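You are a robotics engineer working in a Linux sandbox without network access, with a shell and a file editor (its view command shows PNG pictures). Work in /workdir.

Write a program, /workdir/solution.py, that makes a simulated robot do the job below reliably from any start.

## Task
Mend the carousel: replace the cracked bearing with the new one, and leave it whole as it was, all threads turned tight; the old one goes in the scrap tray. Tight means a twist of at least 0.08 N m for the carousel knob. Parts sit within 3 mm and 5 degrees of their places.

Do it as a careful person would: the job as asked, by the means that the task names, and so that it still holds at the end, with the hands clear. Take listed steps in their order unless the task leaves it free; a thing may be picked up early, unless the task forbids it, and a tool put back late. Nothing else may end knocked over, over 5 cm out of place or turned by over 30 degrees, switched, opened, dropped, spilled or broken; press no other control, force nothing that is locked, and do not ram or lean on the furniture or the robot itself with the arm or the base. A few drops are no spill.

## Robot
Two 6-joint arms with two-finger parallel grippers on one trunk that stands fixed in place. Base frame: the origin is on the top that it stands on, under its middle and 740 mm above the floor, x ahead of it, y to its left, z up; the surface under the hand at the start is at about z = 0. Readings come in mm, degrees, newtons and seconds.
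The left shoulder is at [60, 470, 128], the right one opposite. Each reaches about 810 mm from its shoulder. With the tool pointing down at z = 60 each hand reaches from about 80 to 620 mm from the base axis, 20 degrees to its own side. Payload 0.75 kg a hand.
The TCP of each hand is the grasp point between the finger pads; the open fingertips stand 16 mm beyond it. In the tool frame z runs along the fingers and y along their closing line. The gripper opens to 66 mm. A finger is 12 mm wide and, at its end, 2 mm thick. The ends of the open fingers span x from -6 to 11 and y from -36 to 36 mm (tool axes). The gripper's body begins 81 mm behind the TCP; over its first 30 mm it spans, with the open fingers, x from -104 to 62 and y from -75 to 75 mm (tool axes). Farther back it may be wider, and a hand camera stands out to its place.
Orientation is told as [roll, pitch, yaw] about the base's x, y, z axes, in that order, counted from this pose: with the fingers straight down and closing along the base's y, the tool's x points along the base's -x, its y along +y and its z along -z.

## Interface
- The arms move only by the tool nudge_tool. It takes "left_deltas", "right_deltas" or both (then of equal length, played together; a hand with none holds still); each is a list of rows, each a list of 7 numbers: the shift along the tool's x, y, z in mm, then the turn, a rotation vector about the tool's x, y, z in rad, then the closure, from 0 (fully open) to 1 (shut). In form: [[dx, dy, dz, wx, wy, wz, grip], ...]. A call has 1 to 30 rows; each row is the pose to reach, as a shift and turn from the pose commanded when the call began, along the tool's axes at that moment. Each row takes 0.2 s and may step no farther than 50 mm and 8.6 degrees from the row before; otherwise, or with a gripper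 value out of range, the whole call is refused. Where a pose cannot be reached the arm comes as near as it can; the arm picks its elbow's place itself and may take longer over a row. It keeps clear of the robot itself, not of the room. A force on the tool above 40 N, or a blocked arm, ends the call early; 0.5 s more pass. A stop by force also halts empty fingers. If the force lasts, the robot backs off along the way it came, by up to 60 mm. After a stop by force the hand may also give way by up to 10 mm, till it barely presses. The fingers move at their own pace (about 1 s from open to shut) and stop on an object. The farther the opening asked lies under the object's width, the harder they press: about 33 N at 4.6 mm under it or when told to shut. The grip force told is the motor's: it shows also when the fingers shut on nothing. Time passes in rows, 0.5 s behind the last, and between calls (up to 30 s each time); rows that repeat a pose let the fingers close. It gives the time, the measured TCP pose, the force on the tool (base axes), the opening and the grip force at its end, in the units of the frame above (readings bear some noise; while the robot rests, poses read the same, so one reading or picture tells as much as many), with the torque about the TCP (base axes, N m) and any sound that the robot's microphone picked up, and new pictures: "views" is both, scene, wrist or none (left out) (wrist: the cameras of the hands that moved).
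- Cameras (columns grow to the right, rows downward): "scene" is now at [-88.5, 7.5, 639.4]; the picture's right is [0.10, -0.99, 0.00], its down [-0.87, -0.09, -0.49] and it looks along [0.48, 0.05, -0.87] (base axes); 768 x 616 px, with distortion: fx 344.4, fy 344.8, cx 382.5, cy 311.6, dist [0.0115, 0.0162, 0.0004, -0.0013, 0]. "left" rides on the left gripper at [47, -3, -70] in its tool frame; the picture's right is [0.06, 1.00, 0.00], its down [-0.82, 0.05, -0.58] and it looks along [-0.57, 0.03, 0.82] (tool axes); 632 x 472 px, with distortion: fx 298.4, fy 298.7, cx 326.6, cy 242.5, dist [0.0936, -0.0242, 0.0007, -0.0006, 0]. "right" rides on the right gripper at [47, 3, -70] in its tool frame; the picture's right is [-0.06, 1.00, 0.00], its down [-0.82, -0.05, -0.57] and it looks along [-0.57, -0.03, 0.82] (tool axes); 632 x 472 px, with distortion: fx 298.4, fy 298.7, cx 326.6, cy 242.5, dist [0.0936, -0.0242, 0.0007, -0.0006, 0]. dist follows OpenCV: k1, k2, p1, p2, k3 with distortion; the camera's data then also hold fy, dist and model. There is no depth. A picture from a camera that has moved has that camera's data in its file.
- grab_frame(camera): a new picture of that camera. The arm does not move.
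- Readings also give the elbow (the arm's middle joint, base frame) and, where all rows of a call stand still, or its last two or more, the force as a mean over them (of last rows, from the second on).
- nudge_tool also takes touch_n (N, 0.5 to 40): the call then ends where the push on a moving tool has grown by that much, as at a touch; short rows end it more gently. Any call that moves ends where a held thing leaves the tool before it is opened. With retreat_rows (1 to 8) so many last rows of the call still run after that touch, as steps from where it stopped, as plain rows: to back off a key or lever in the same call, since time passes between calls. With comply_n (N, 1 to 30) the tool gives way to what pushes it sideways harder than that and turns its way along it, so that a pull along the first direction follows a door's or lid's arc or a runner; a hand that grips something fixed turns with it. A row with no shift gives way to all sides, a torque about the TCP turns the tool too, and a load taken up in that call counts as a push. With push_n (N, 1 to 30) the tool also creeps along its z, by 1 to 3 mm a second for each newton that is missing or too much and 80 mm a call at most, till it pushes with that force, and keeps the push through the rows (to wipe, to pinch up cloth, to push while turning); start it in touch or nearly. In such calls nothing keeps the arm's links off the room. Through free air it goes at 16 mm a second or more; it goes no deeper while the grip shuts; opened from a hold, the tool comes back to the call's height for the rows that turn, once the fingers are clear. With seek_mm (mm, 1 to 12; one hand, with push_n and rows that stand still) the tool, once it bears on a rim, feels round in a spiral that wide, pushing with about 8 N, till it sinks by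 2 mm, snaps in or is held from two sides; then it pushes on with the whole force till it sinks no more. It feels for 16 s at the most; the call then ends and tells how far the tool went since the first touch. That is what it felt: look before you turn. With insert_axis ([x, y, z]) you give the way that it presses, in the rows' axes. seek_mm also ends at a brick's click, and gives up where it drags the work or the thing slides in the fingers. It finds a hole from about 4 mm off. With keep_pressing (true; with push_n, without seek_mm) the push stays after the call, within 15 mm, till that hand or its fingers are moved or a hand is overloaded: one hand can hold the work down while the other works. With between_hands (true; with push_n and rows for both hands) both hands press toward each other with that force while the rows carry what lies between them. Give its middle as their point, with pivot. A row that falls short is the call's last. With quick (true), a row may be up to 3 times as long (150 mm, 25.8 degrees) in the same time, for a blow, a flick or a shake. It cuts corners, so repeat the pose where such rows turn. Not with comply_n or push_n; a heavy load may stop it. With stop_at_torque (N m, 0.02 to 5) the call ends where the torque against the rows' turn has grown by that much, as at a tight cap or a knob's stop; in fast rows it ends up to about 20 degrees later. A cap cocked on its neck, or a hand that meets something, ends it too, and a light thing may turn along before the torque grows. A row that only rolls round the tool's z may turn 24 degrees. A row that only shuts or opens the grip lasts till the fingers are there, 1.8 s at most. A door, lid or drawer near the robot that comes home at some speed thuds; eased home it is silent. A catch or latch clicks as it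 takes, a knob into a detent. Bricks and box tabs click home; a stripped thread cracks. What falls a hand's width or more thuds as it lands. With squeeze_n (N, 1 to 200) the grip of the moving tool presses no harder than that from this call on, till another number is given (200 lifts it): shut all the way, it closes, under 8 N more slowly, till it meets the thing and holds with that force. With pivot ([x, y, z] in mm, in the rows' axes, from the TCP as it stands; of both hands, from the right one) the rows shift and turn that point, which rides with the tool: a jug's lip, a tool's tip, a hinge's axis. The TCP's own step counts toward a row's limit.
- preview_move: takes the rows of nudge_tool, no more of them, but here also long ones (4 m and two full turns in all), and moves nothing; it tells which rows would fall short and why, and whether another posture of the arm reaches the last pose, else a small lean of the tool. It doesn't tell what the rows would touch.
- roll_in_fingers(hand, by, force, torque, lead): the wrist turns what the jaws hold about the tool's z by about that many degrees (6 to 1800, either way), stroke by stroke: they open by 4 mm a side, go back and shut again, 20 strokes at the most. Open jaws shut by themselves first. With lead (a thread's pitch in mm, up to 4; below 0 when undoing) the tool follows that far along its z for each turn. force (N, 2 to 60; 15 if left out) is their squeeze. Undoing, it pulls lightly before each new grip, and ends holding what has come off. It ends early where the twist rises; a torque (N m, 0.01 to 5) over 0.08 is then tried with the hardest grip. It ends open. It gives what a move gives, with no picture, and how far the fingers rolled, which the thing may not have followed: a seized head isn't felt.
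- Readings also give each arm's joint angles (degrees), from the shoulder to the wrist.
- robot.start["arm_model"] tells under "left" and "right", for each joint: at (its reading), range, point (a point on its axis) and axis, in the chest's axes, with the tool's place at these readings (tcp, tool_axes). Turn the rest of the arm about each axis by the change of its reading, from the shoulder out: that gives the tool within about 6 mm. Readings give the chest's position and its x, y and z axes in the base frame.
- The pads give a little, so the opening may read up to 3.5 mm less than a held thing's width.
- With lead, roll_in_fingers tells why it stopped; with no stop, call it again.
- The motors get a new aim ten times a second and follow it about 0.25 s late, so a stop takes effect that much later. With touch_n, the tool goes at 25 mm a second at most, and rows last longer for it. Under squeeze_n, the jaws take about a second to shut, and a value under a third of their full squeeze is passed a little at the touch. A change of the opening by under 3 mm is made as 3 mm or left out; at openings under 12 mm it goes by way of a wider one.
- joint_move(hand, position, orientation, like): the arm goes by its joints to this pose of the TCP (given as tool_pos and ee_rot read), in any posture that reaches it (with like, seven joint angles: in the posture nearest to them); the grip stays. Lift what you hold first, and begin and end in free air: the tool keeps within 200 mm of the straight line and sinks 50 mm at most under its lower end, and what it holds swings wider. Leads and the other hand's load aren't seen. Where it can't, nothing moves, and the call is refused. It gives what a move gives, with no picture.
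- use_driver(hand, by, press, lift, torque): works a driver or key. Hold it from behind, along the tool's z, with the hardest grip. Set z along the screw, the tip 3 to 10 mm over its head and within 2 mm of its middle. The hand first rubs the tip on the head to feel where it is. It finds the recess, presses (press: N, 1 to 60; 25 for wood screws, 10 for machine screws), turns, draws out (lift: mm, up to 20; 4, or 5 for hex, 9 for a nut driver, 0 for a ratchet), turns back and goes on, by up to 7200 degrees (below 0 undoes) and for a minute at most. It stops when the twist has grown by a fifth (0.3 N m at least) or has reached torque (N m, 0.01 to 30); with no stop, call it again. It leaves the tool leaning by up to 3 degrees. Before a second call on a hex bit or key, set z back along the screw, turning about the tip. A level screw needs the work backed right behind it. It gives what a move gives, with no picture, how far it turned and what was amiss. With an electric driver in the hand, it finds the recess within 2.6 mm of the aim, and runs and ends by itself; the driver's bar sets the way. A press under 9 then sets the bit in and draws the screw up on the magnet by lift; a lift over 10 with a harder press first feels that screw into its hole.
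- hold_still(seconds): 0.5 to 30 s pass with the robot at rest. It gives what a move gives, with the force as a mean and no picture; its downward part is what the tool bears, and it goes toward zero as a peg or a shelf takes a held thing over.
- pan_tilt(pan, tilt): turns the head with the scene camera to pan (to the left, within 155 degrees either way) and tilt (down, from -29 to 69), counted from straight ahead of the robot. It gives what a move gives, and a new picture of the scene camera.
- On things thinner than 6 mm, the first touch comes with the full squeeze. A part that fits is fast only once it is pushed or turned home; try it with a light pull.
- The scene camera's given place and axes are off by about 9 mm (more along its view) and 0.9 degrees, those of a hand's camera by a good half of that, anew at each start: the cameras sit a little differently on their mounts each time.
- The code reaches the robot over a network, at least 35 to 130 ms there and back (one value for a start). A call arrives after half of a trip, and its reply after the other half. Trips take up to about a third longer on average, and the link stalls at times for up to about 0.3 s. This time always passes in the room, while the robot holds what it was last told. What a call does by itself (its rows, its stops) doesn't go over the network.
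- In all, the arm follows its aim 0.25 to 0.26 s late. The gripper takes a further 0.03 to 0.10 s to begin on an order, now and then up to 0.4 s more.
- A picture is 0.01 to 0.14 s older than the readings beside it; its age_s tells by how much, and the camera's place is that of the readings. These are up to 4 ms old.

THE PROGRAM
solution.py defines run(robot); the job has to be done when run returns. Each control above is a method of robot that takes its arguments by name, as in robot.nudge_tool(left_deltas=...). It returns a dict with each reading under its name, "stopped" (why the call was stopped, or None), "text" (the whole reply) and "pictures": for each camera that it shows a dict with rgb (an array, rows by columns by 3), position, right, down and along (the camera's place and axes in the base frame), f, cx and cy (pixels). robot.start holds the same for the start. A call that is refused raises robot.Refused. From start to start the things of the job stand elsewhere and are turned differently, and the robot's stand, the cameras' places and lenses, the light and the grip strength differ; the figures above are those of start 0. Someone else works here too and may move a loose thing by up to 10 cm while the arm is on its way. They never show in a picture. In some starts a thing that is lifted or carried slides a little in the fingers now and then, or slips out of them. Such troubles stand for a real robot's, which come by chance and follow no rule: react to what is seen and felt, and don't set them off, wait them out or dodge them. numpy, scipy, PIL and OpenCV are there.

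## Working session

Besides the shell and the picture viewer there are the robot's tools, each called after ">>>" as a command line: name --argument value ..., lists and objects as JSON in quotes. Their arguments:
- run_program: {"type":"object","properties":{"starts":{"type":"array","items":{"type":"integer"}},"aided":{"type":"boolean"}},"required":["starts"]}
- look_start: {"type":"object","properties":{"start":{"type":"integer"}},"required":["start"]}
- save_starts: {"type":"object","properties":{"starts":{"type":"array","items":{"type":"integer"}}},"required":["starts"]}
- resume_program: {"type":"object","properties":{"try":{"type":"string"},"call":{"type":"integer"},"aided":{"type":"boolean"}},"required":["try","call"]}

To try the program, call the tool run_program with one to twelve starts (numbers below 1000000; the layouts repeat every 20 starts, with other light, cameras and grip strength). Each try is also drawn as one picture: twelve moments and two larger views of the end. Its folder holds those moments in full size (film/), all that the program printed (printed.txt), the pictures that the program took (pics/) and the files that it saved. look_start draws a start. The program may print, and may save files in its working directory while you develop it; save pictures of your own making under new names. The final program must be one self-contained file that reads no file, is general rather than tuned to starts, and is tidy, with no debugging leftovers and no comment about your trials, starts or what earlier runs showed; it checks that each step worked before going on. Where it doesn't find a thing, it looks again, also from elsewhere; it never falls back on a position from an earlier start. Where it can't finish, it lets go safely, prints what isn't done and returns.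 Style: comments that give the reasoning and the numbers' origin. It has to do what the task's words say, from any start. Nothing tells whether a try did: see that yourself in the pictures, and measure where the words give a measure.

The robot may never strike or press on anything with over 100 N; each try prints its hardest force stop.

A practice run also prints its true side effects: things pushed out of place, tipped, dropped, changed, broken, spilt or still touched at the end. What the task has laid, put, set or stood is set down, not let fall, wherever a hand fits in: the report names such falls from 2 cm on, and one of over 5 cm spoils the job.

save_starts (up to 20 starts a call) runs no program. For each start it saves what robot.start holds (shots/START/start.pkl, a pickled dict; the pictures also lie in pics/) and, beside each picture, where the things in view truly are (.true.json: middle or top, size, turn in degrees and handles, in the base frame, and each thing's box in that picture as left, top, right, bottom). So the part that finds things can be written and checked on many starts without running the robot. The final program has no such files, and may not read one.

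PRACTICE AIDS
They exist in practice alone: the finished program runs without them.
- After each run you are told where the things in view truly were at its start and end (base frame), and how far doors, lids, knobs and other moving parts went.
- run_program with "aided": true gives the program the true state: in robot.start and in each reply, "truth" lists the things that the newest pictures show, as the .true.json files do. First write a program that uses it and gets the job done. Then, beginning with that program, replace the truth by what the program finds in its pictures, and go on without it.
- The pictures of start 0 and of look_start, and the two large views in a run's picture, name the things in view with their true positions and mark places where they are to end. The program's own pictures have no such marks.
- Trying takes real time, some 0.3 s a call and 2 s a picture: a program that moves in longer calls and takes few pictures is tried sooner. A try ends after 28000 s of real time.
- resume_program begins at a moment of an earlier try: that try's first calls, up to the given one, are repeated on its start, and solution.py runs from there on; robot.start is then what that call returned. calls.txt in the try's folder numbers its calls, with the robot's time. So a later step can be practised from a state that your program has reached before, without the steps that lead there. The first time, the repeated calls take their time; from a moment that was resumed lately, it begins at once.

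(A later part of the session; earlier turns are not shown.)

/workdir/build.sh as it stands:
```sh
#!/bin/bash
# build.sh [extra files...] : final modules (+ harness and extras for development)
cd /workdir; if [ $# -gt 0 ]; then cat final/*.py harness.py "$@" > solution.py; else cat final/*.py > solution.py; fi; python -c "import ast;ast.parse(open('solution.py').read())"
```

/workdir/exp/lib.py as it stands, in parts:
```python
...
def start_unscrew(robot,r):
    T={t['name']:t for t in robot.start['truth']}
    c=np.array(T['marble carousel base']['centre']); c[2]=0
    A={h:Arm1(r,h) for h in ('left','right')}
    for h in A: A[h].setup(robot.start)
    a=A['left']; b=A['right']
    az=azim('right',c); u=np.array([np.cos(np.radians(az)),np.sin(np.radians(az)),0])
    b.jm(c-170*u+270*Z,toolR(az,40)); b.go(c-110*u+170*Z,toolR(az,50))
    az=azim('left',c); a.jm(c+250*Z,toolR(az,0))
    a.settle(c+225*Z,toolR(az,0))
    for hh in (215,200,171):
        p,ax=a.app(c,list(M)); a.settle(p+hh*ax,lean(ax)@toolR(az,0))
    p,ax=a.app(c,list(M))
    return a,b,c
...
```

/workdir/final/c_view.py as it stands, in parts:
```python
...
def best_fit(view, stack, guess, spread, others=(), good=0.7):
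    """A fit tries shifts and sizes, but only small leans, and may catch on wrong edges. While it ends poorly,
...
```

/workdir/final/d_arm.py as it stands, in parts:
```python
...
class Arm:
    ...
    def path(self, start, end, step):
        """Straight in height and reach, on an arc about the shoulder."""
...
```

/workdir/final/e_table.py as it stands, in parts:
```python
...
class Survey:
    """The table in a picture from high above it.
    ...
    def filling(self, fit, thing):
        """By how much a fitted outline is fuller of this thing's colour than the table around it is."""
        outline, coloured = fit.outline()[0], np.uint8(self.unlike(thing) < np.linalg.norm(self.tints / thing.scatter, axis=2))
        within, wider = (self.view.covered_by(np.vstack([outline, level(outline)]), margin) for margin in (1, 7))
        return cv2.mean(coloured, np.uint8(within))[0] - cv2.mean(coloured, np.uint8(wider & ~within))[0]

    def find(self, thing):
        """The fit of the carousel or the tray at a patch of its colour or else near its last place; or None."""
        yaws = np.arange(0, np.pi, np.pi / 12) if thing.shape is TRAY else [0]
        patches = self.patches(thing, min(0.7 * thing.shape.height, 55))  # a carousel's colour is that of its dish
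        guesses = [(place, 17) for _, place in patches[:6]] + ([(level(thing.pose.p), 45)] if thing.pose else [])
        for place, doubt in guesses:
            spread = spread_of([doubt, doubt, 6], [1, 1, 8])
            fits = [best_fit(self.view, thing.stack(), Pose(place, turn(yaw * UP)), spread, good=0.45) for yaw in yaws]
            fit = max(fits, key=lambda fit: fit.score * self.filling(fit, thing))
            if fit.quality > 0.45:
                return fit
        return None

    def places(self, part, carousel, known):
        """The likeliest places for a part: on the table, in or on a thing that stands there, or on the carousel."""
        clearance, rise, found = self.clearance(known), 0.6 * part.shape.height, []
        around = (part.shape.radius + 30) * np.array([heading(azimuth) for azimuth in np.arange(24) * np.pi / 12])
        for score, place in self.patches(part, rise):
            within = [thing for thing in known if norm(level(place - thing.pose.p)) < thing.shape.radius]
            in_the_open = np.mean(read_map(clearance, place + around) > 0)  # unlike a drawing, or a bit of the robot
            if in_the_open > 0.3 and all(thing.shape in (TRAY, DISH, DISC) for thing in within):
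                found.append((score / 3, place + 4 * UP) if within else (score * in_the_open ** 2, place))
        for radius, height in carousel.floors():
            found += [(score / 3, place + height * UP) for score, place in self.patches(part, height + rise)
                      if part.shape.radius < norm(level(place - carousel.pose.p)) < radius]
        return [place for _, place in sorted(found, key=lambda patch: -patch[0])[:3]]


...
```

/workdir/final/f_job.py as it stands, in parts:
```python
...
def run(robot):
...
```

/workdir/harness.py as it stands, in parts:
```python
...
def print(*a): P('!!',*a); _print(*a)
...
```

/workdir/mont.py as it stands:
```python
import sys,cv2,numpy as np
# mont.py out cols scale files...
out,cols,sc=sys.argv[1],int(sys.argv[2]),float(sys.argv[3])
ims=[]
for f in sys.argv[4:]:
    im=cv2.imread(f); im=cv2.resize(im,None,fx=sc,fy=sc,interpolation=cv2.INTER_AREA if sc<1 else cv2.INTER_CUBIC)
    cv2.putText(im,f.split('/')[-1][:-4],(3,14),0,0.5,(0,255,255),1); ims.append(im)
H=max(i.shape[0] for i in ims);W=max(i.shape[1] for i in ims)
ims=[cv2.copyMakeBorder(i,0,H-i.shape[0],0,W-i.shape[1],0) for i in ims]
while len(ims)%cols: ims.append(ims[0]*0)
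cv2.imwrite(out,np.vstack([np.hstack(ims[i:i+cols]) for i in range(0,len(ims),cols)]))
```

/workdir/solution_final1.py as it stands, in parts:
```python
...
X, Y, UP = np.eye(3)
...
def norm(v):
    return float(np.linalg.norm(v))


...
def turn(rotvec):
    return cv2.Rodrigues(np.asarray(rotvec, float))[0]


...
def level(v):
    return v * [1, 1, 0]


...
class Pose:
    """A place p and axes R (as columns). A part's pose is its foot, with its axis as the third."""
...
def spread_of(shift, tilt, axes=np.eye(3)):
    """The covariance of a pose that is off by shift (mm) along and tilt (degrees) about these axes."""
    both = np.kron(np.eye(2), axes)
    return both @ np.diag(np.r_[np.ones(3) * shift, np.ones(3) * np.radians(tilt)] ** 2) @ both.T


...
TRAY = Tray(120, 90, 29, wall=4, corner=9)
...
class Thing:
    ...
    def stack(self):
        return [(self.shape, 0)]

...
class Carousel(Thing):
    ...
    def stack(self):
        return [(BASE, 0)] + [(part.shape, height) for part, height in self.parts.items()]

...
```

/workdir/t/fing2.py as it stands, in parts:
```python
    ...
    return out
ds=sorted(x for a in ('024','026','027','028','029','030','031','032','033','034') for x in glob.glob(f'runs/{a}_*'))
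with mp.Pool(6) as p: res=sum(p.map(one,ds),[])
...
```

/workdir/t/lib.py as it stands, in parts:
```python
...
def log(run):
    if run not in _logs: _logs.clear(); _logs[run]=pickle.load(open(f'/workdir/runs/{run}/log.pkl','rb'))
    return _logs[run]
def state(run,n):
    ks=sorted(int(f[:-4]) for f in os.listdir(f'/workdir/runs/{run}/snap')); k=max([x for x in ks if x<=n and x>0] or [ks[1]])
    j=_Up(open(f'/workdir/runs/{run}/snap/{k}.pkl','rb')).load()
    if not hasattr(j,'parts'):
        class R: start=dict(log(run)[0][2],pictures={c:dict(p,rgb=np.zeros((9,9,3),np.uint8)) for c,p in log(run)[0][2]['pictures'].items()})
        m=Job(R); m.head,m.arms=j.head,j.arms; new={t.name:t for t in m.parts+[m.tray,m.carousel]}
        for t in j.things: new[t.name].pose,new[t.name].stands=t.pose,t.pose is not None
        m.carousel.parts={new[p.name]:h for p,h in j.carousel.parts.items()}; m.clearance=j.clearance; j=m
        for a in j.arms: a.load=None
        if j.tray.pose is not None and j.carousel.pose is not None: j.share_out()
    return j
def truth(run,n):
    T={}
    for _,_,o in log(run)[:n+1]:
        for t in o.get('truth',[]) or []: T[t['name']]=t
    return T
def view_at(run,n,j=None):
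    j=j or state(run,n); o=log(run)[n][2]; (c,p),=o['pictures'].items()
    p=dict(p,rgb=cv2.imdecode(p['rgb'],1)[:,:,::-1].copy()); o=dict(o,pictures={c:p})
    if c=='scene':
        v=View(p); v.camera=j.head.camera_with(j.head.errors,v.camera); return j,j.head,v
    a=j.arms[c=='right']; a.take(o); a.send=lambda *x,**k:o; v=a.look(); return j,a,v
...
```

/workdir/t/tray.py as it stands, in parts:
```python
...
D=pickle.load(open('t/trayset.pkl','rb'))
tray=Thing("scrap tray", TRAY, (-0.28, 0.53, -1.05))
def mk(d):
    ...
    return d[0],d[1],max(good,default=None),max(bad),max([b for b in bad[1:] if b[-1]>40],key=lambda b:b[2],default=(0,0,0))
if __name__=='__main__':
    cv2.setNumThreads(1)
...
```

```bash
cd /workdir && python - <<'E'
def sub(p,a,b):
    s=open(p).read(); assert s.count(a)==1,(p,a); open(p,'w').write(s.replace(a,b))
p='final/e_table.py'
s=open(p).read(); i=s.index("    def find(self, thing)"); j=s.index("    def places(")
s=s[:i]+'''    def find(self, thing):
        """The best fit of the carousel or the tray at the patches of its colour and near its last place; or None."""
        def merit(fit):  # the tray's four lines fit many a tangle of edges, but it is of one colour throughout
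            return fit.score * (self.filling(fit, thing) if thing.shape is TRAY else 1)

        yaws = np.arange(0, np.pi, np.pi / 12) if thing.shape is TRAY else [0]
        patches = self.patches(thing, min(0.7 * thing.shape.height, 55))  # a carousel's colour is that of its dish
        guesses = [(place, 17) for _, place in patches[:6]] + ([(level(thing.pose.p), 45)] if thing.pose else [])
        fits = [best_fit(self.view, thing.stack(), Pose(place, turn(yaw * UP)), spread_of([doubt, doubt, 6], [1, 1, 8]), good=0.45)
                for place, doubt in guesses for yaw in yaws]
        return max((fit for fit in fits if fit.quality > 0.45 and merit(fit) > 0.25), key=merit, default=None)

'''+s[j:]
s=s.replace('''        guesses = [(place, 17) for _, place in patches[:6]] + ([(level(thing.pose.p), 45)] if thing.pose else [])
        fits = [best_fit(self.view, thing.stack(), Pose(place, turn(yaw * UP)), spread_of([doubt, doubt, 6], [1, 1, 8]), good=0.45)
                for place, doubt in guesses for yaw in yaws]
''','''        guesses = [(place, spread_of([17, 17, 6], [1, 1, 8])) for _, place in patches[:6]]
        guesses += [(level(thing.pose.p), spread_of([45, 45, 6], [1, 1, 8]))] if thing.pose else []
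        fits = [best_fit(self.view, thing.stack(), Pose(place, turn(yaw * UP)), spread, good=0.45)
                for place, spread in guesses for yaw in yaws]
''')
open(p,'w').write(s)
E
cat > t/find.py <<'E'
from lib import *
from multiprocessing import Pool
import time
def one(run):
    cv2.setNumThreads(1); L=log(run); out=[]
    ns=[i for i in range(1,len(L)) if 'scene' in L[i][2].get('pictures',{})]
    ks=sorted(int(f[:-4]) for f in os.listdir(f'runs/{run}/snap'))
    if len(ks)<3: return out
    late=[n for n in ns if n>ks[1]+20]; pick=[ns[0]]+[n for n in ns if 25<n<ks[1]][:1]+[n for a,n in zip([0]+late,late) if n-a>40][:3]
    j0=state(run,ks[1]); off=j0.carousel.pose.p[:2]-truth(run,ks[1])['marble carousel base']['centre'][:2]
    for n in pick:
        j=state(run,n); T=truth(run,n); _,_,v=view_at(run,n,j); S=Survey(v)
        for th,tn in ((j.carousel,'marble carousel base'),(j.tray,'scrap')):
            if th is j.tray and n==ns[0]: continue
            if n<ks[1]: th.pose=None
            elif th is j.carousel: th.pose=th.pose+np.array([40,-45,0.])
            else: th.pose=None
            t0=time.time(); f=S.find(th); tp=np.array(T[tn].get('top') or T[tn]['centre'])[:2]+off
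            out.append((run,n,th.name,len(j.carousel.parts),f and round(f.quality,2),f and round(f.score*(S.filling(f,th) if th is j.tray else 1),2),f and round(norm(f.pose.p[:2]-tp)),round(time.time()-t0,1)))
    return out
if __name__=='__main__':
    runs=[os.path.basename(d) for a in ('028','029','030','031','032','033','036') for d in sorted(glob.glob(f'runs/{a}_*'))]
    R=sum(Pool(2).map(one,runs,1),[])
    for nm in ('carousel','scrap tray'):
        r=[x for x in R if x[2]==nm]; ok=[x for x in r if x[4] and x[6]<20]
        print(nm,len(r),'ok',len(ok),'min q',min(x[4] for x in ok),'min merit',min(x[5] for x in ok),'max t',max(x[7] for x in r))
        for x in r:
            if x not in ok: print('  ',x)
E
time ./py t/find.py
```

```text
carousel 189 ok 189 min q 0.67 min merit 0.63 max t 0.5
scrap tray 127 ok 127 min q 0.54 min merit 0.33 max t 2.3
real	2m22.289s
user	4m36.208s
sys	0m3.642s
```

```bash
cd /workdir && ./build.sh && awk 'length($0)>130' solution.py | wc -l && cp solution.py solution_final2.py
```

```text
0
```

>>> run_program --starts '[110,111,112,113,114,115,116,117,118,119]'

```text
start 110: the program ran to its end; ended at 1190 s after 745 calls; force stops 0; side effects: none; picture: runs/037_start110/film.png
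truly, at the start (base frame, mm): new bearing middle [167.0, -172.0, 8.0], turned 136.0 degrees; ring dish middle [250.0, 50.0, 63.0], turned -90.0 degrees; earring disc middle [250.0, 50.0, 124.0], turned -90.0 degrees; walnut collar middle [250.0, 50.0, 142.0], turned -90.0 degrees; carousel knob middle [250.0, 50.0, 162.0], turned -90.0 degrees; scrap top [262.0, -114.0, 4.0], turned -99.0 degrees; marble carousel base middle [250.0, 50.0, 79.0], turned -90.0 degrees; leaflet middle [471.0, 105.0, 133.0], turned -96.0 degrees; scrap tray middle [262.0, -114.0, 15.0], turned -99.0 degrees
truly, at the end (base frame, mm): ring dish middle [250.0, 57.0, 63.0], turned -88.0 degrees; earring disc middle [250.0, 57.0, 124.0], turned -87.0 degrees; walnut collar middle [249.0, 56.0, 142.0], turned -86.0 degrees; carousel knob middle [250.0, 57.0, 162.0], turned -122.0 degrees; cracked bearing middle [264.0, -113.0, 12.0], turned -157.0 degrees; scrap top [263.0, -112.0, 4.0], turned -99.0 degrees; ball of yarn middle [590.0, -510.0, 39.0], turned -78.0 degrees; thread spool middle [590.0, 590.0, 22.0], turned -90.0 degrees; thread spool middle [590.0, 650.0, 22.0], turned -90.0 degrees
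The carousel is mended, and the cracked bearing is in the scrap tray.

start 111: the program ran to its end; ended at 1222 s after 741 calls; force stops 0; side effects: none; picture: runs/037_start111/film.png
truly, at the start (base frame, mm): new bearing middle [183.0, -63.0, 8.0], turned 27.0 degrees; ring dish middle [250.0, 50.0, 63.0], turned -90.0 degrees; earring disc middle [250.0, 50.0, 124.0], turned -90.0 degrees; walnut collar middle [250.0, 50.0, 142.0], turned -90.0 degrees; carousel knob middle [250.0, 50.0, 162.0], turned -90.0 degrees; scrap top [188.0, -215.0, 4.0], turned -72.0 degrees; leaflet middle [457.0, 154.0, 133.0], turned -94.0 degrees; marble carousel base middle [250.0, 50.0, 79.0], turned -90.0 degrees; scrap tray middle [188.0, -215.0, 15.0], turned -72.0 degrees
truly, at the end (base frame, mm): ring dish middle [249.0, 52.0, 63.0], turned -88.0 degrees; earring disc middle [250.0, 53.0, 124.0], turned -84.0 degrees; walnut collar middle [250.0, 53.0, 142.0], turned -83.0 degrees; carousel knob middle [249.0, 53.0, 162.0], turned 137.0 degrees; cracked bearing middle [194.0, -209.0, 12.0], turned -120.0 degrees; scrap top [189.0, -213.0, 4.0], turned -72.0 degrees; scrap tray middle [189.0, -213.0, 15.0], turned -72.0 degrees; ball of yarn middle [590.0, -510.0, 39.0], turned -78.0 degrees; leaflet middle [457.0, 154.0, 133.0], turned -94.0 degrees; thread spool middle [590.0, 590.0, 22.0], turned -90.0 degrees
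The carousel is mended, and the cracked bearing is in the scrap tray.

start 112: the program ran to its end; ended at 1412 s after 856 calls; force stops 0; side effects: none; picture: runs/037_start112/film.png
truly, at the start (base frame, mm): new bearing middle [201.0, -47.0, 8.0], turned 62.0 degrees; ring dish middle [250.0, 150.0, 63.0], turned -90.0 degrees; earring disc middle [250.0, 150.0, 124.0], turned -90.0 degrees; walnut collar middle [250.0, 150.0, 142.0], turned -90.0 degrees; carousel knob middle [250.0, 150.0, 162.0], turned -90.0 degrees; scrap top [364.0, -131.0, 4.0], turned -57.0 degrees; marble carousel base middle [250.0, 150.0, 79.0], turned -90.0 degrees; leaflet middle [556.0, 134.0, 133.0], turned -89.0 degrees; ball of yarn middle [590.0, -410.0, 39.0], turned -78.0 degrees; scrap tray middle [364.0, -131.0, 15.0], turned -57.0 degrees
truly, at the end (base frame, mm): ring dish middle [251.0, 150.0, 63.0], turned -90.0 degrees; earring disc middle [250.0, 151.0, 124.0], turned -89.0 degrees; walnut collar middle [250.0, 151.0, 142.0], turned -84.0 degrees; carousel knob middle [250.0, 151.0, 162.0], turned 141.0 degrees; cracked bearing middle [371.0, -125.0, 12.0], turned -115.0 degrees; scrap top [365.0, -130.0, 4.0], turned -57.0 degrees; ball of yarn middle [590.0, -410.0, 39.0], turned -78.0 degrees; marble carousel base middle [250.0, 151.0, 79.0], turned -89.0 degrees
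Trouble: the walnut collar is not where it was.
The carousel is mended, and the cracked bearing is in the scrap tray.

start 113: the program ran to its end; ended at 1192 s after 755 calls; force stops 0; side effects: none; picture: runs/037_start113/film.png
truly, at the start (base frame, mm): new bearing middle [329.0, -137.0, 8.0], turned -89.0 degrees; ring dish middle [300.0, 150.0, 63.0], turned -90.0 degrees; earring disc middle [300.0, 150.0, 124.0], turned -90.0 degrees; walnut collar middle [300.0, 150.0, 142.0], turned -90.0 degrees; carousel knob middle [300.0, 150.0, 162.0], turned -90.0 degrees; scrap top [290.0, -26.0, 4.0], turned -53.0 degrees; marble carousel base middle [300.0, 150.0, 79.0], turned -90.0 degrees; scrap tray middle [290.0, -26.0, 15.0], turned -53.0 degrees; leaflet middle [592.0, 188.0, 133.0], turned -84.0 degrees
truly, at the end (base frame, mm): ring dish middle [301.0, 152.0, 63.0], turned -91.0 degrees; earring disc middle [301.0, 152.0, 124.0], turned -90.0 degrees; walnut collar middle [301.0, 152.0, 142.0], turned -93.0 degrees; carousel knob middle [300.0, 153.0, 162.0], turned 141.0 degrees; cracked bearing middle [294.0, -24.0, 12.0], turned -97.0 degrees; scrap top [290.0, -25.0, 4.0], turned -53.0 degrees; marble carousel base middle [300.0, 153.0, 79.0], turned -89.0 degrees; ball of yarn middle [640.0, -410.0, 39.0], turned -78.0 degrees
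Trouble: the carousel knob is not where it was.
The carousel is mended, and the cracked bearing is in the scrap tray.

start 114: the program ran to its end; ended at 1292 s after 769 calls; force stops 0; side effects: none; picture: runs/037_start114/film.png
truly, at the start (base frame, mm): new bearing middle [157.0, -72.0, 8.0], turned 58.0 degrees; ring dish middle [300.0, 50.0, 63.0], turned -90.0 degrees; earring disc middle [300.0, 50.0, 124.0], turned -90.0 degrees; walnut collar middle [300.0, 50.0, 142.0], turned -90.0 degrees; carousel knob middle [300.0, 50.0, 162.0], turned -90.0 degrees; scrap top [268.0, -105.0, 4.0], turned -6.0 degrees; marble carousel base middle [300.0, 50.0, 79.0], turned -90.0 degrees; scrap tray middle [268.0, -105.0, 15.0], turned -6.0 degrees; leaflet middle [538.0, -13.0, 133.0], turned -90.0 degrees
truly, at the end (base frame, mm): ring dish middle [301.0, 51.0, 63.0], turned -89.0 degrees; earring disc middle [301.0, 51.0, 124.0], turned -89.0 degrees; walnut collar middle [301.0, 52.0, 142.0], turned -86.0 degrees; carousel knob middle [301.0, 52.0, 162.0], turned 148.0 degrees; cracked bearing middle [272.0, -102.0, 12.0], turned -93.0 degrees; scrap top [270.0, -103.0, 4.0], turned -6.0 degrees; ball of yarn middle [640.0, -510.0, 39.0], turned -78.0 degrees
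The carousel is mended, and the cracked bearing is in the scrap tray.

start 115: the program ran to its end; ended at 1220 s after 770 calls; force stops 0; side effects: none; picture: runs/037_start115/film.png
truly, at the start (base frame, mm): new bearing middle [180.0, 54.0, 8.0], turned 144.0 degrees; ring dish middle [300.0, 150.0, 63.0], turned -90.0 degrees; earring disc middle [300.0, 150.0, 124.0], turned -90.0 degrees; walnut collar middle [300.0, 150.0, 142.0], turned -90.0 degrees; carousel knob middle [300.0, 150.0, 162.0], turned -90.0 degrees; scrap top [206.0, -100.0, 4.0], turned -56.0 degrees; scrap tray middle [206.0, -100.0, 15.0], turned -56.0 degrees; marble carousel base middle [300.0, 150.0, 79.0], turned -90.0 degrees; leaflet middle [501.0, 28.0, 133.0], turned -90.0 degrees
truly, at the end (base frame, mm): ring dish middle [301.0, 149.0, 63.0], turned -93.0 degrees; earring disc middle [300.0, 149.0, 124.0], turned -95.0 degrees; walnut collar middle [300.0, 149.0, 142.0], turned -96.0 degrees; carousel knob middle [301.0, 149.0, 162.0], turned 141.0 degrees; cracked bearing middle [210.0, -93.0, 12.0], turned -116.0 degrees; scrap top [207.0, -98.0, 4.0], turned -56.0 degrees; marble carousel base middle [301.0, 149.0, 79.0], turned -91.0 degrees; ball of yarn middle [640.0, -410.0, 39.0], turned -78.0 degrees
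The carousel is mended, and the cracked bearing is in the scrap tray.

start 116: the program ran to its end; ended at 1333 s after 804 calls; force stops 0; side effects: none; picture: runs/037_start116/film.png
truly, at the start (base frame, mm): new bearing middle [144.0, -10.0, 8.0], turned -45.0 degrees; ring dish middle [150.0, 150.0, 63.0], turned -90.0 degrees; earring disc middle [150.0, 150.0, 124.0], turned -90.0 degrees; walnut collar middle [150.0, 150.0, 142.0], turned -90.0 degrees; carousel knob middle [150.0, 150.0, 162.0], turned -90.0 degrees; scrap top [158.0, -139.0, 4.0], turned -80.0 degrees; leaflet middle [417.0, 164.0, 133.0], turned -93.0 degrees; ball of yarn middle [490.0, -410.0, 39.0], turned -78.0 degrees; marble carousel base middle [150.0, 150.0, 79.0], turned -90.0 degrees; thread spool middle [490.0, 690.0, 22.0], turned -90.0 degrees
truly, at the end (base frame, mm): ring dish middle [150.0, 149.0, 63.0], turned -89.0 degrees; earring disc middle [151.0, 149.0, 124.0], turned -89.0 degrees; walnut collar middle [151.0, 149.0, 142.0], turned -89.0 degrees; carousel knob middle [150.0, 149.0, 162.0], turned 51.0 degrees; cracked bearing middle [160.0, -143.0, 12.0], turned -131.0 degrees; scrap top [158.0, -137.0, 4.0], turned -80.0 degrees; ball of yarn middle [490.0, -410.0, 39.0], turned -78.0 degrees; leaflet middle [417.0, 164.0, 133.0], turned -93.0 degrees; thread spool middle [490.0, 690.0, 22.0], turned -90.0 degrees; thread spool middle [490.0, 750.0, 22.0], turned -90.0 degrees
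The carousel is mended, and the cracked bearing is in the scrap tray.

start 117: the program ran to its end; ended at 1287 s after 802 calls; force stops 0; side effects: none; picture: runs/037_start117/film.png
truly, at the start (base frame, mm): new bearing middle [165.0, -66.0, 8.0], turned -59.0 degrees; ring dish middle [200.0, 100.0, 63.0], turned -90.0 degrees; earring disc middle [200.0, 100.0, 124.0], turned -90.0 degrees; walnut collar middle [200.0, 100.0, 142.0], turned -90.0 degrees; carousel knob middle [200.0, 100.0, 162.0], turned -90.0 degrees; scrap top [280.0, -106.0, 4.0], turned -90.0 degrees; leaflet middle [460.0, -19.0, 133.0], turned -87.0 degrees; scrap tray middle [280.0, -106.0, 15.0], turned -90.0 degrees; marble carousel base middle [200.0, 100.0, 79.0], turned -90.0 degrees
truly, at the end (base frame, mm): ring dish middle [203.0, 104.0, 63.0], turned -88.0 degrees; earring disc middle [203.0, 104.0, 124.0], turned -85.0 degrees; walnut collar middle [203.0, 104.0, 142.0], turned -86.0 degrees; carousel knob middle [202.0, 105.0, 162.0], turned 143.0 degrees; cracked bearing middle [288.0, -105.0, 12.0], turned -144.0 degrees; scrap top [281.0, -105.0, 4.0], turned -90.0 degrees; ball of yarn middle [540.0, -460.0, 39.0], turned -78.0 degrees; thread spool middle [540.0, 640.0, 22.0], turned -90.0 degrees; thread spool middle [540.0, 700.0, 22.0], turned -90.0 degrees
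Trouble: the left arm was stopped: stopped in row 9 (left hand): the held thing left the tool; the commanded pose is now the measured one.
Trouble: the ring dish is not where it was.
The carousel is mended, and the cracked bearing is in the scrap tray.

start 118: the program ran to its end; ended at 1245 s after 764 calls; force stops 0; side effects: none; picture: runs/037_start118/film.png
truly, at the start (base frame, mm): new bearing middle [259.0, -68.0, 8.0], turned -65.0 degrees; ring dish middle [300.0, 50.0, 63.0], turned -90.0 degrees; earring disc middle [300.0, 50.0, 124.0], turned -90.0 degrees; walnut collar middle [300.0, 50.0, 142.0], turned -90.0 degrees; carousel knob middle [300.0, 50.0, 162.0], turned -90.0 degrees; scrap top [350.0, -211.0, 4.0], turned -109.0 degrees; marble carousel base middle [300.0, 50.0, 79.0], turned -90.0 degrees; scrap tray middle [350.0, -211.0, 15.0], turned -109.0 degrees; leaflet middle [582.0, -41.0, 133.0], turned -86.0 degrees
truly, at the end (base frame, mm): ring dish middle [299.0, 53.0, 63.0], turned -92.0 degrees; earring disc middle [299.0, 53.0, 124.0], turned -92.0 degrees; walnut collar middle [299.0, 53.0, 142.0], turned -94.0 degrees; carousel knob middle [298.0, 53.0, 162.0], turned 143.0 degrees; cracked bearing middle [359.0, -207.0, 12.0], turned -161.0 degrees; scrap top [352.0, -209.0, 4.0], turned -109.0 degrees; scrap tray middle [352.0, -209.0, 15.0], turned -109.0 degrees; ball of yarn middle [640.0, -510.0, 39.0], turned -78.0 degrees
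The carousel is mended, and the cracked bearing is in the scrap tray.

start 119: the program ran to its end; ended at 1213 s after 767 calls; force stops 0; side effects: none; picture: runs/037_start119/film.png
truly, at the start (base frame, mm): new bearing middle [375.0, -28.0, 8.0], turned 131.0 degrees; ring dish middle [300.0, 100.0, 63.0], turned -90.0 degrees; earring disc middle [300.0, 100.0, 124.0], turned -90.0 degrees; walnut collar middle [300.0, 100.0, 142.0], turned -90.0 degrees; carousel knob middle [300.0, 100.0, 162.0], turned -90.0 degrees; scrap top [376.0, -130.0, 4.0], turned 167.0 degrees; scrap tray middle [376.0, -130.0, 15.0], turned 167.0 degrees; marble carousel base middle [300.0, 100.0, 79.0], turned -90.0 degrees; leaflet middle [574.0, 85.0, 133.0], turned -86.0 degrees
truly, at the end (base frame, mm): ring dish middle [301.0, 101.0, 63.0], turned -90.0 degrees; earring disc middle [301.0, 101.0, 124.0], turned -89.0 degrees; walnut collar middle [301.0, 101.0, 142.0], turned -89.0 degrees; carousel knob middle [300.0, 102.0, 162.0], turned 143.0 degrees; cracked bearing middle [380.0, -128.0, 12.0], turned -85.0 degrees; scrap top [378.0, -128.0, 4.0], turned 167.0 degrees; ball of yarn middle [640.0, -460.0, 39.0], turned -78.0 degrees
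The carousel is mended, and the cracked bearing is in the scrap tray.
```

```bash
cd /workdir && cmp solution.py solution_final2.py && cmp solution.py runs/037_start119/solution.py && python - <<'E'
import cv2,glob,numpy as np
tiles=[]
for s in range(110,120):
    d=f'runs/037_start{s}/pics/'
    l=cv2.imread(sorted(glob.glob(d+'*_left.png'))[-1])[::-1,::-1]; r=cv2.imread(sorted(glob.glob(d+'*_right.png'))[-1])[::-1,::-1]
    t=np.vstack([cv2.resize(l[130:470,150:490],(300,300),interpolation=cv2.INTER_AREA),cv2.resize(r[200:472,130:500],(300,200),interpolation=cv2.INTER_AREA)]).copy()
    cv2.putText(t,str(s),(4,18),0,0.6,(0,255,255),2); tiles.append(t)
cv2.imwrite('v/end037.png',np.vstack([np.hstack(tiles[:5]),np.hstack(tiles[5:])]))
E
grep -v -E "s nudge_tool$" runs/037_start117/calls.txt | cut -c1-120 | tail -14
```

```text
7 6.8 s pan_tilt
8 8.2 s pan_tilt
34 85.6 s pan_tilt
35 88.5 s pan_tilt
36 89.6 s pan_tilt
42 106.7 s pan_tilt
193 336.2 s joint_move
195 338.3 s joint_move
200 350.3 s pan_tilt
451 723.2 s joint_move
453 724.9 s joint_move
459 737.8 s pan_tilt
460 738.9 s pan_tilt
466 754.7 s pan_tilt
```

View /workdir/v/end037.png

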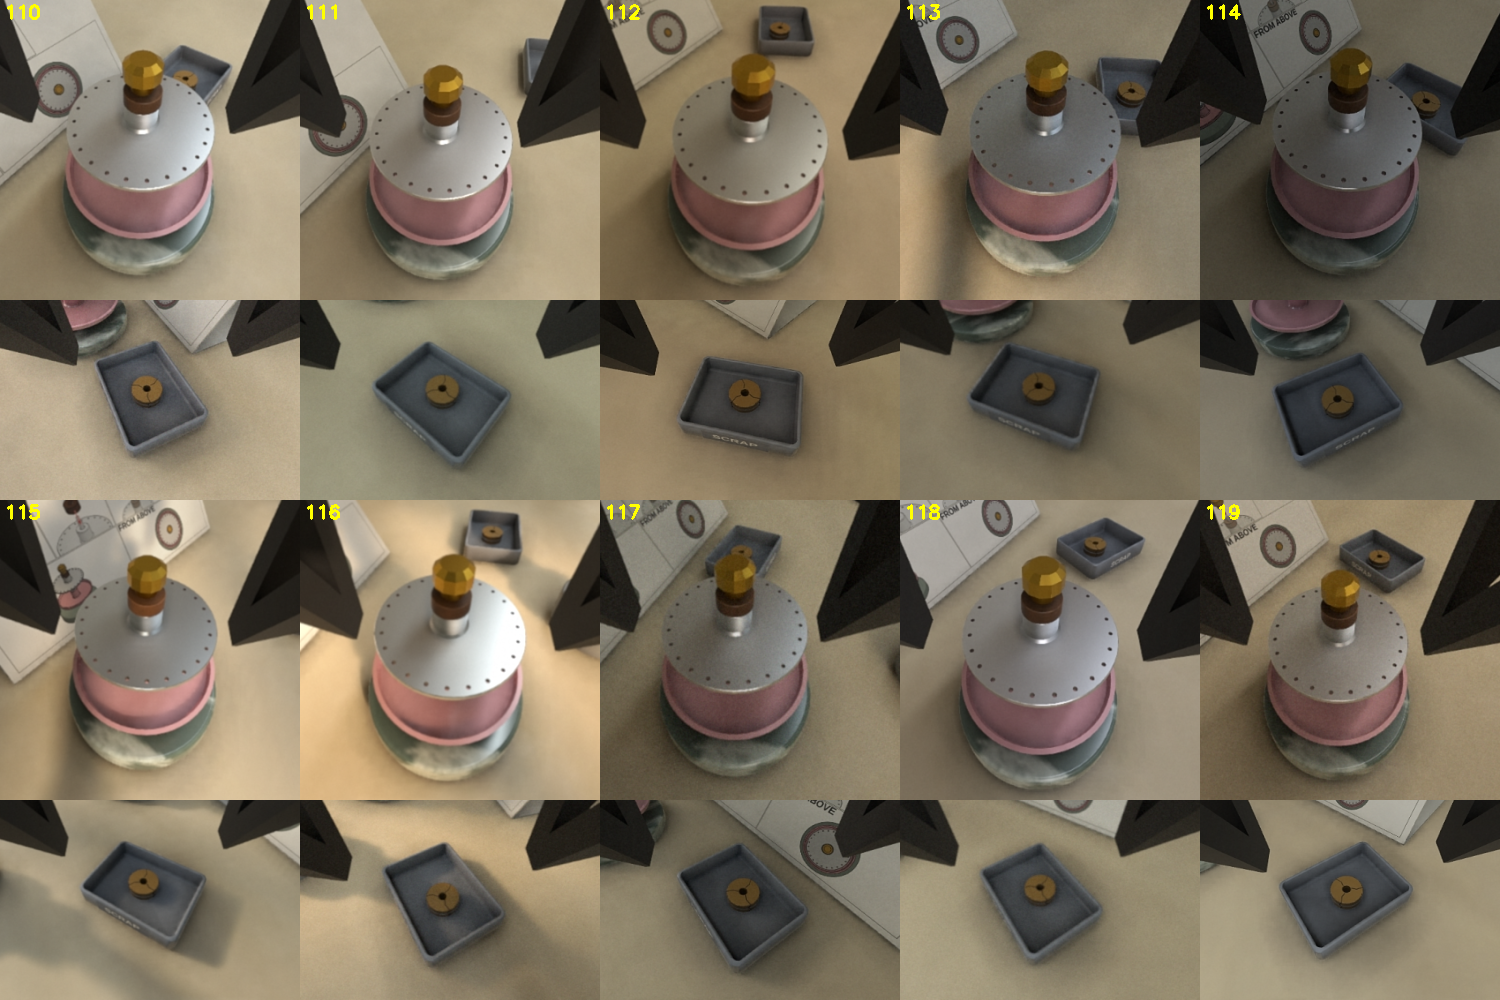

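```bash
cd /workdir && ls runs/037_start117/pics/*.png | sed 's/.*\///' | awk -F_ '$1>=160 && $1<=215' | tr '\n' ' '; python mont.py v/a.png 4 0.55 $(ls runs/037_start117/pics/*.png | awk -F/ '{split($4,a,"_"); if (a[1]>=172 && a[1]<=206) print}' | tail -8); sed -n 183,194p runs/037_start117/calls.txt | cut -c1-160
```

```text
160_left.png 166_left.png 178_left.png 182_left.png 185_left.png 188_left.png 192_left.png 196_left.png 208_left.png 213_left.png 183 320.8 s nudge_tool
184 322.1 s nudge_tool
185 323.0 s nudge_tool
186 324.0 s nudge_tool
187 325.4 s nudge_tool
188 327.5 s nudge_tool
189 328.3 s nudge_tool
190 329.2 s nudge_tool
191 330.6 s nudge_tool
192 335.4 s nudge_tool
193 336.2 s joint_move
194 337.5 s nudge_tool
```

View /workdir/v/a.png

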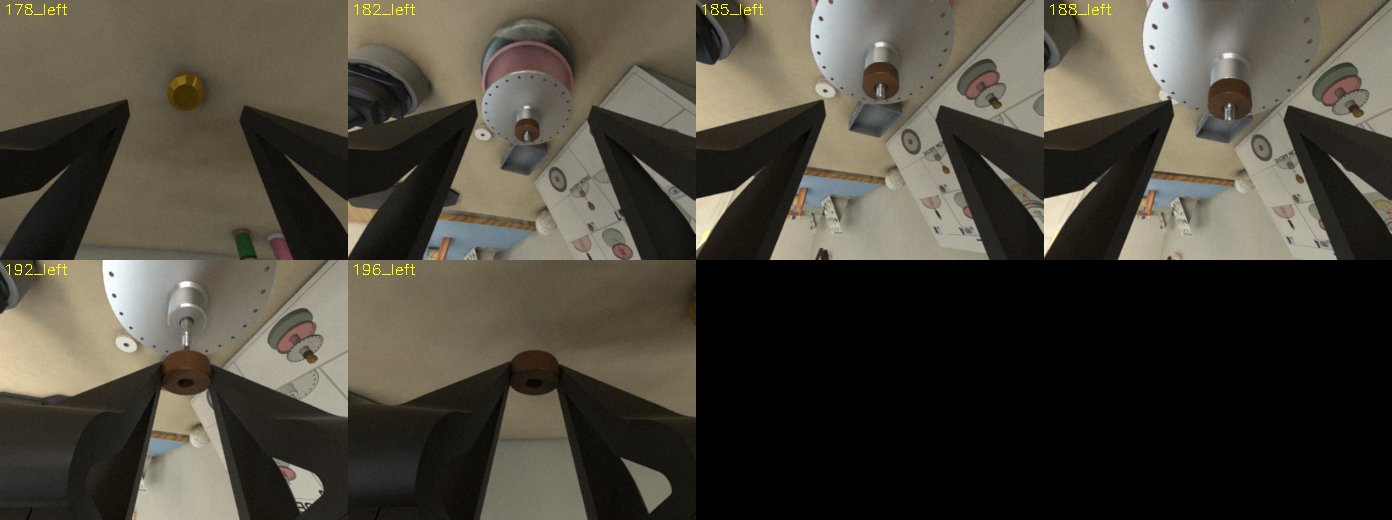

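```bash
cd /workdir && ls runs/037_start117/pics/*.png | sed 's/.*\///' | grep -n -B4 -A1 scene | tail -32 | tr '\n' ' '; python - <<'E'
import glob,subprocess
fs=sorted(glob.glob('/workdir/runs/037_start117/pics/*.png'),key=lambda f:int(f.split('/')[-1].split('_')[0]))
sc=[i for i,f in enumerate(fs) if 'scene' in f]
i=sc[7]; j=sc[8]
subprocess.run(['python','mont.py','v/a.png','4','0.5',*fs[i-4:i+1],fs[j-3],fs[j-2],fs[j]],cwd='/workdir')
E
```

```text
5-007_right.png 6:008_scene.png 7:009_scene.png 8-011_left.png -- 14-034_right.png 15-036_right.png 16-039_right.png 17-042_right.png 18:046_scene.png 19:047_scene.png 20:048_scene.png 21-052_right.png 22:056_scene.png 23-059_left.png -- 43-213_left.png 44-216_left.png 45-218_left.png 46-232_left.png 47:234_scene.png 48-237_left.png -- 85-488_left.png 86-492_left.png 87-503_left.png 88-504_left.png 89:506_scene.png 90:507_scene.png 91-510_left.png 92:513_scene.png 93-515_left.png 
```

View /workdir/v/a.png

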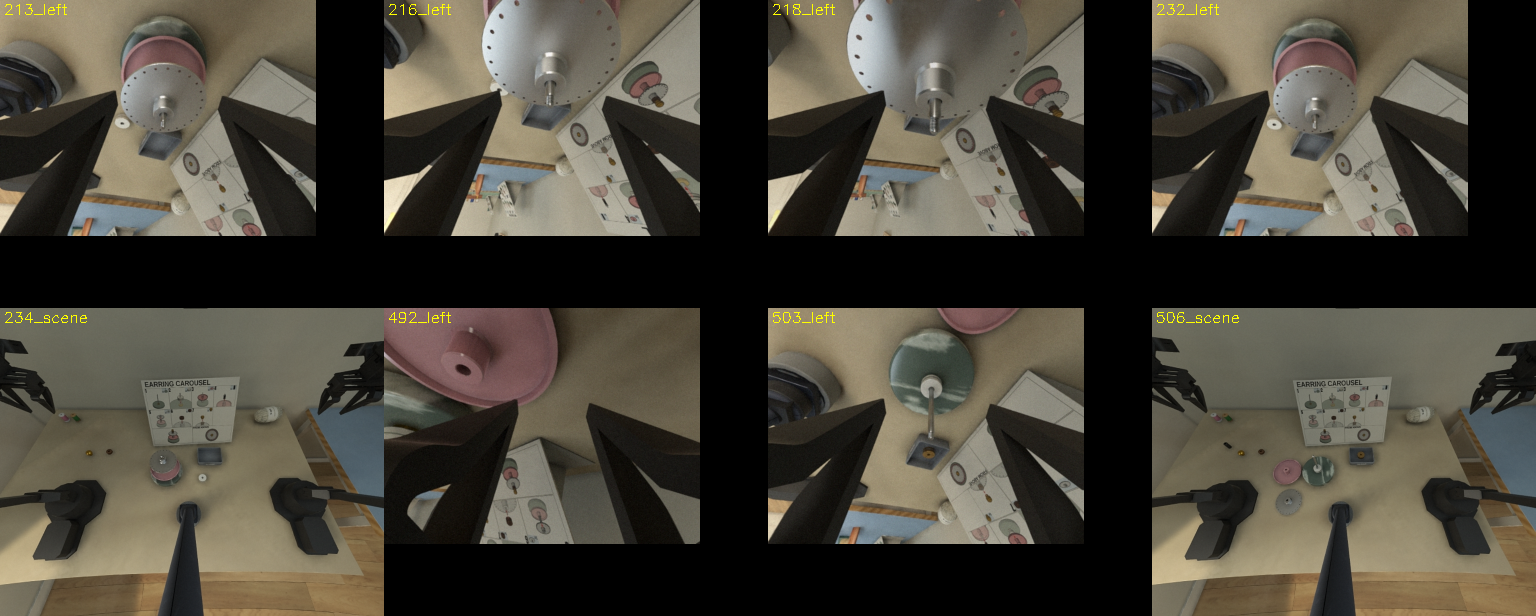

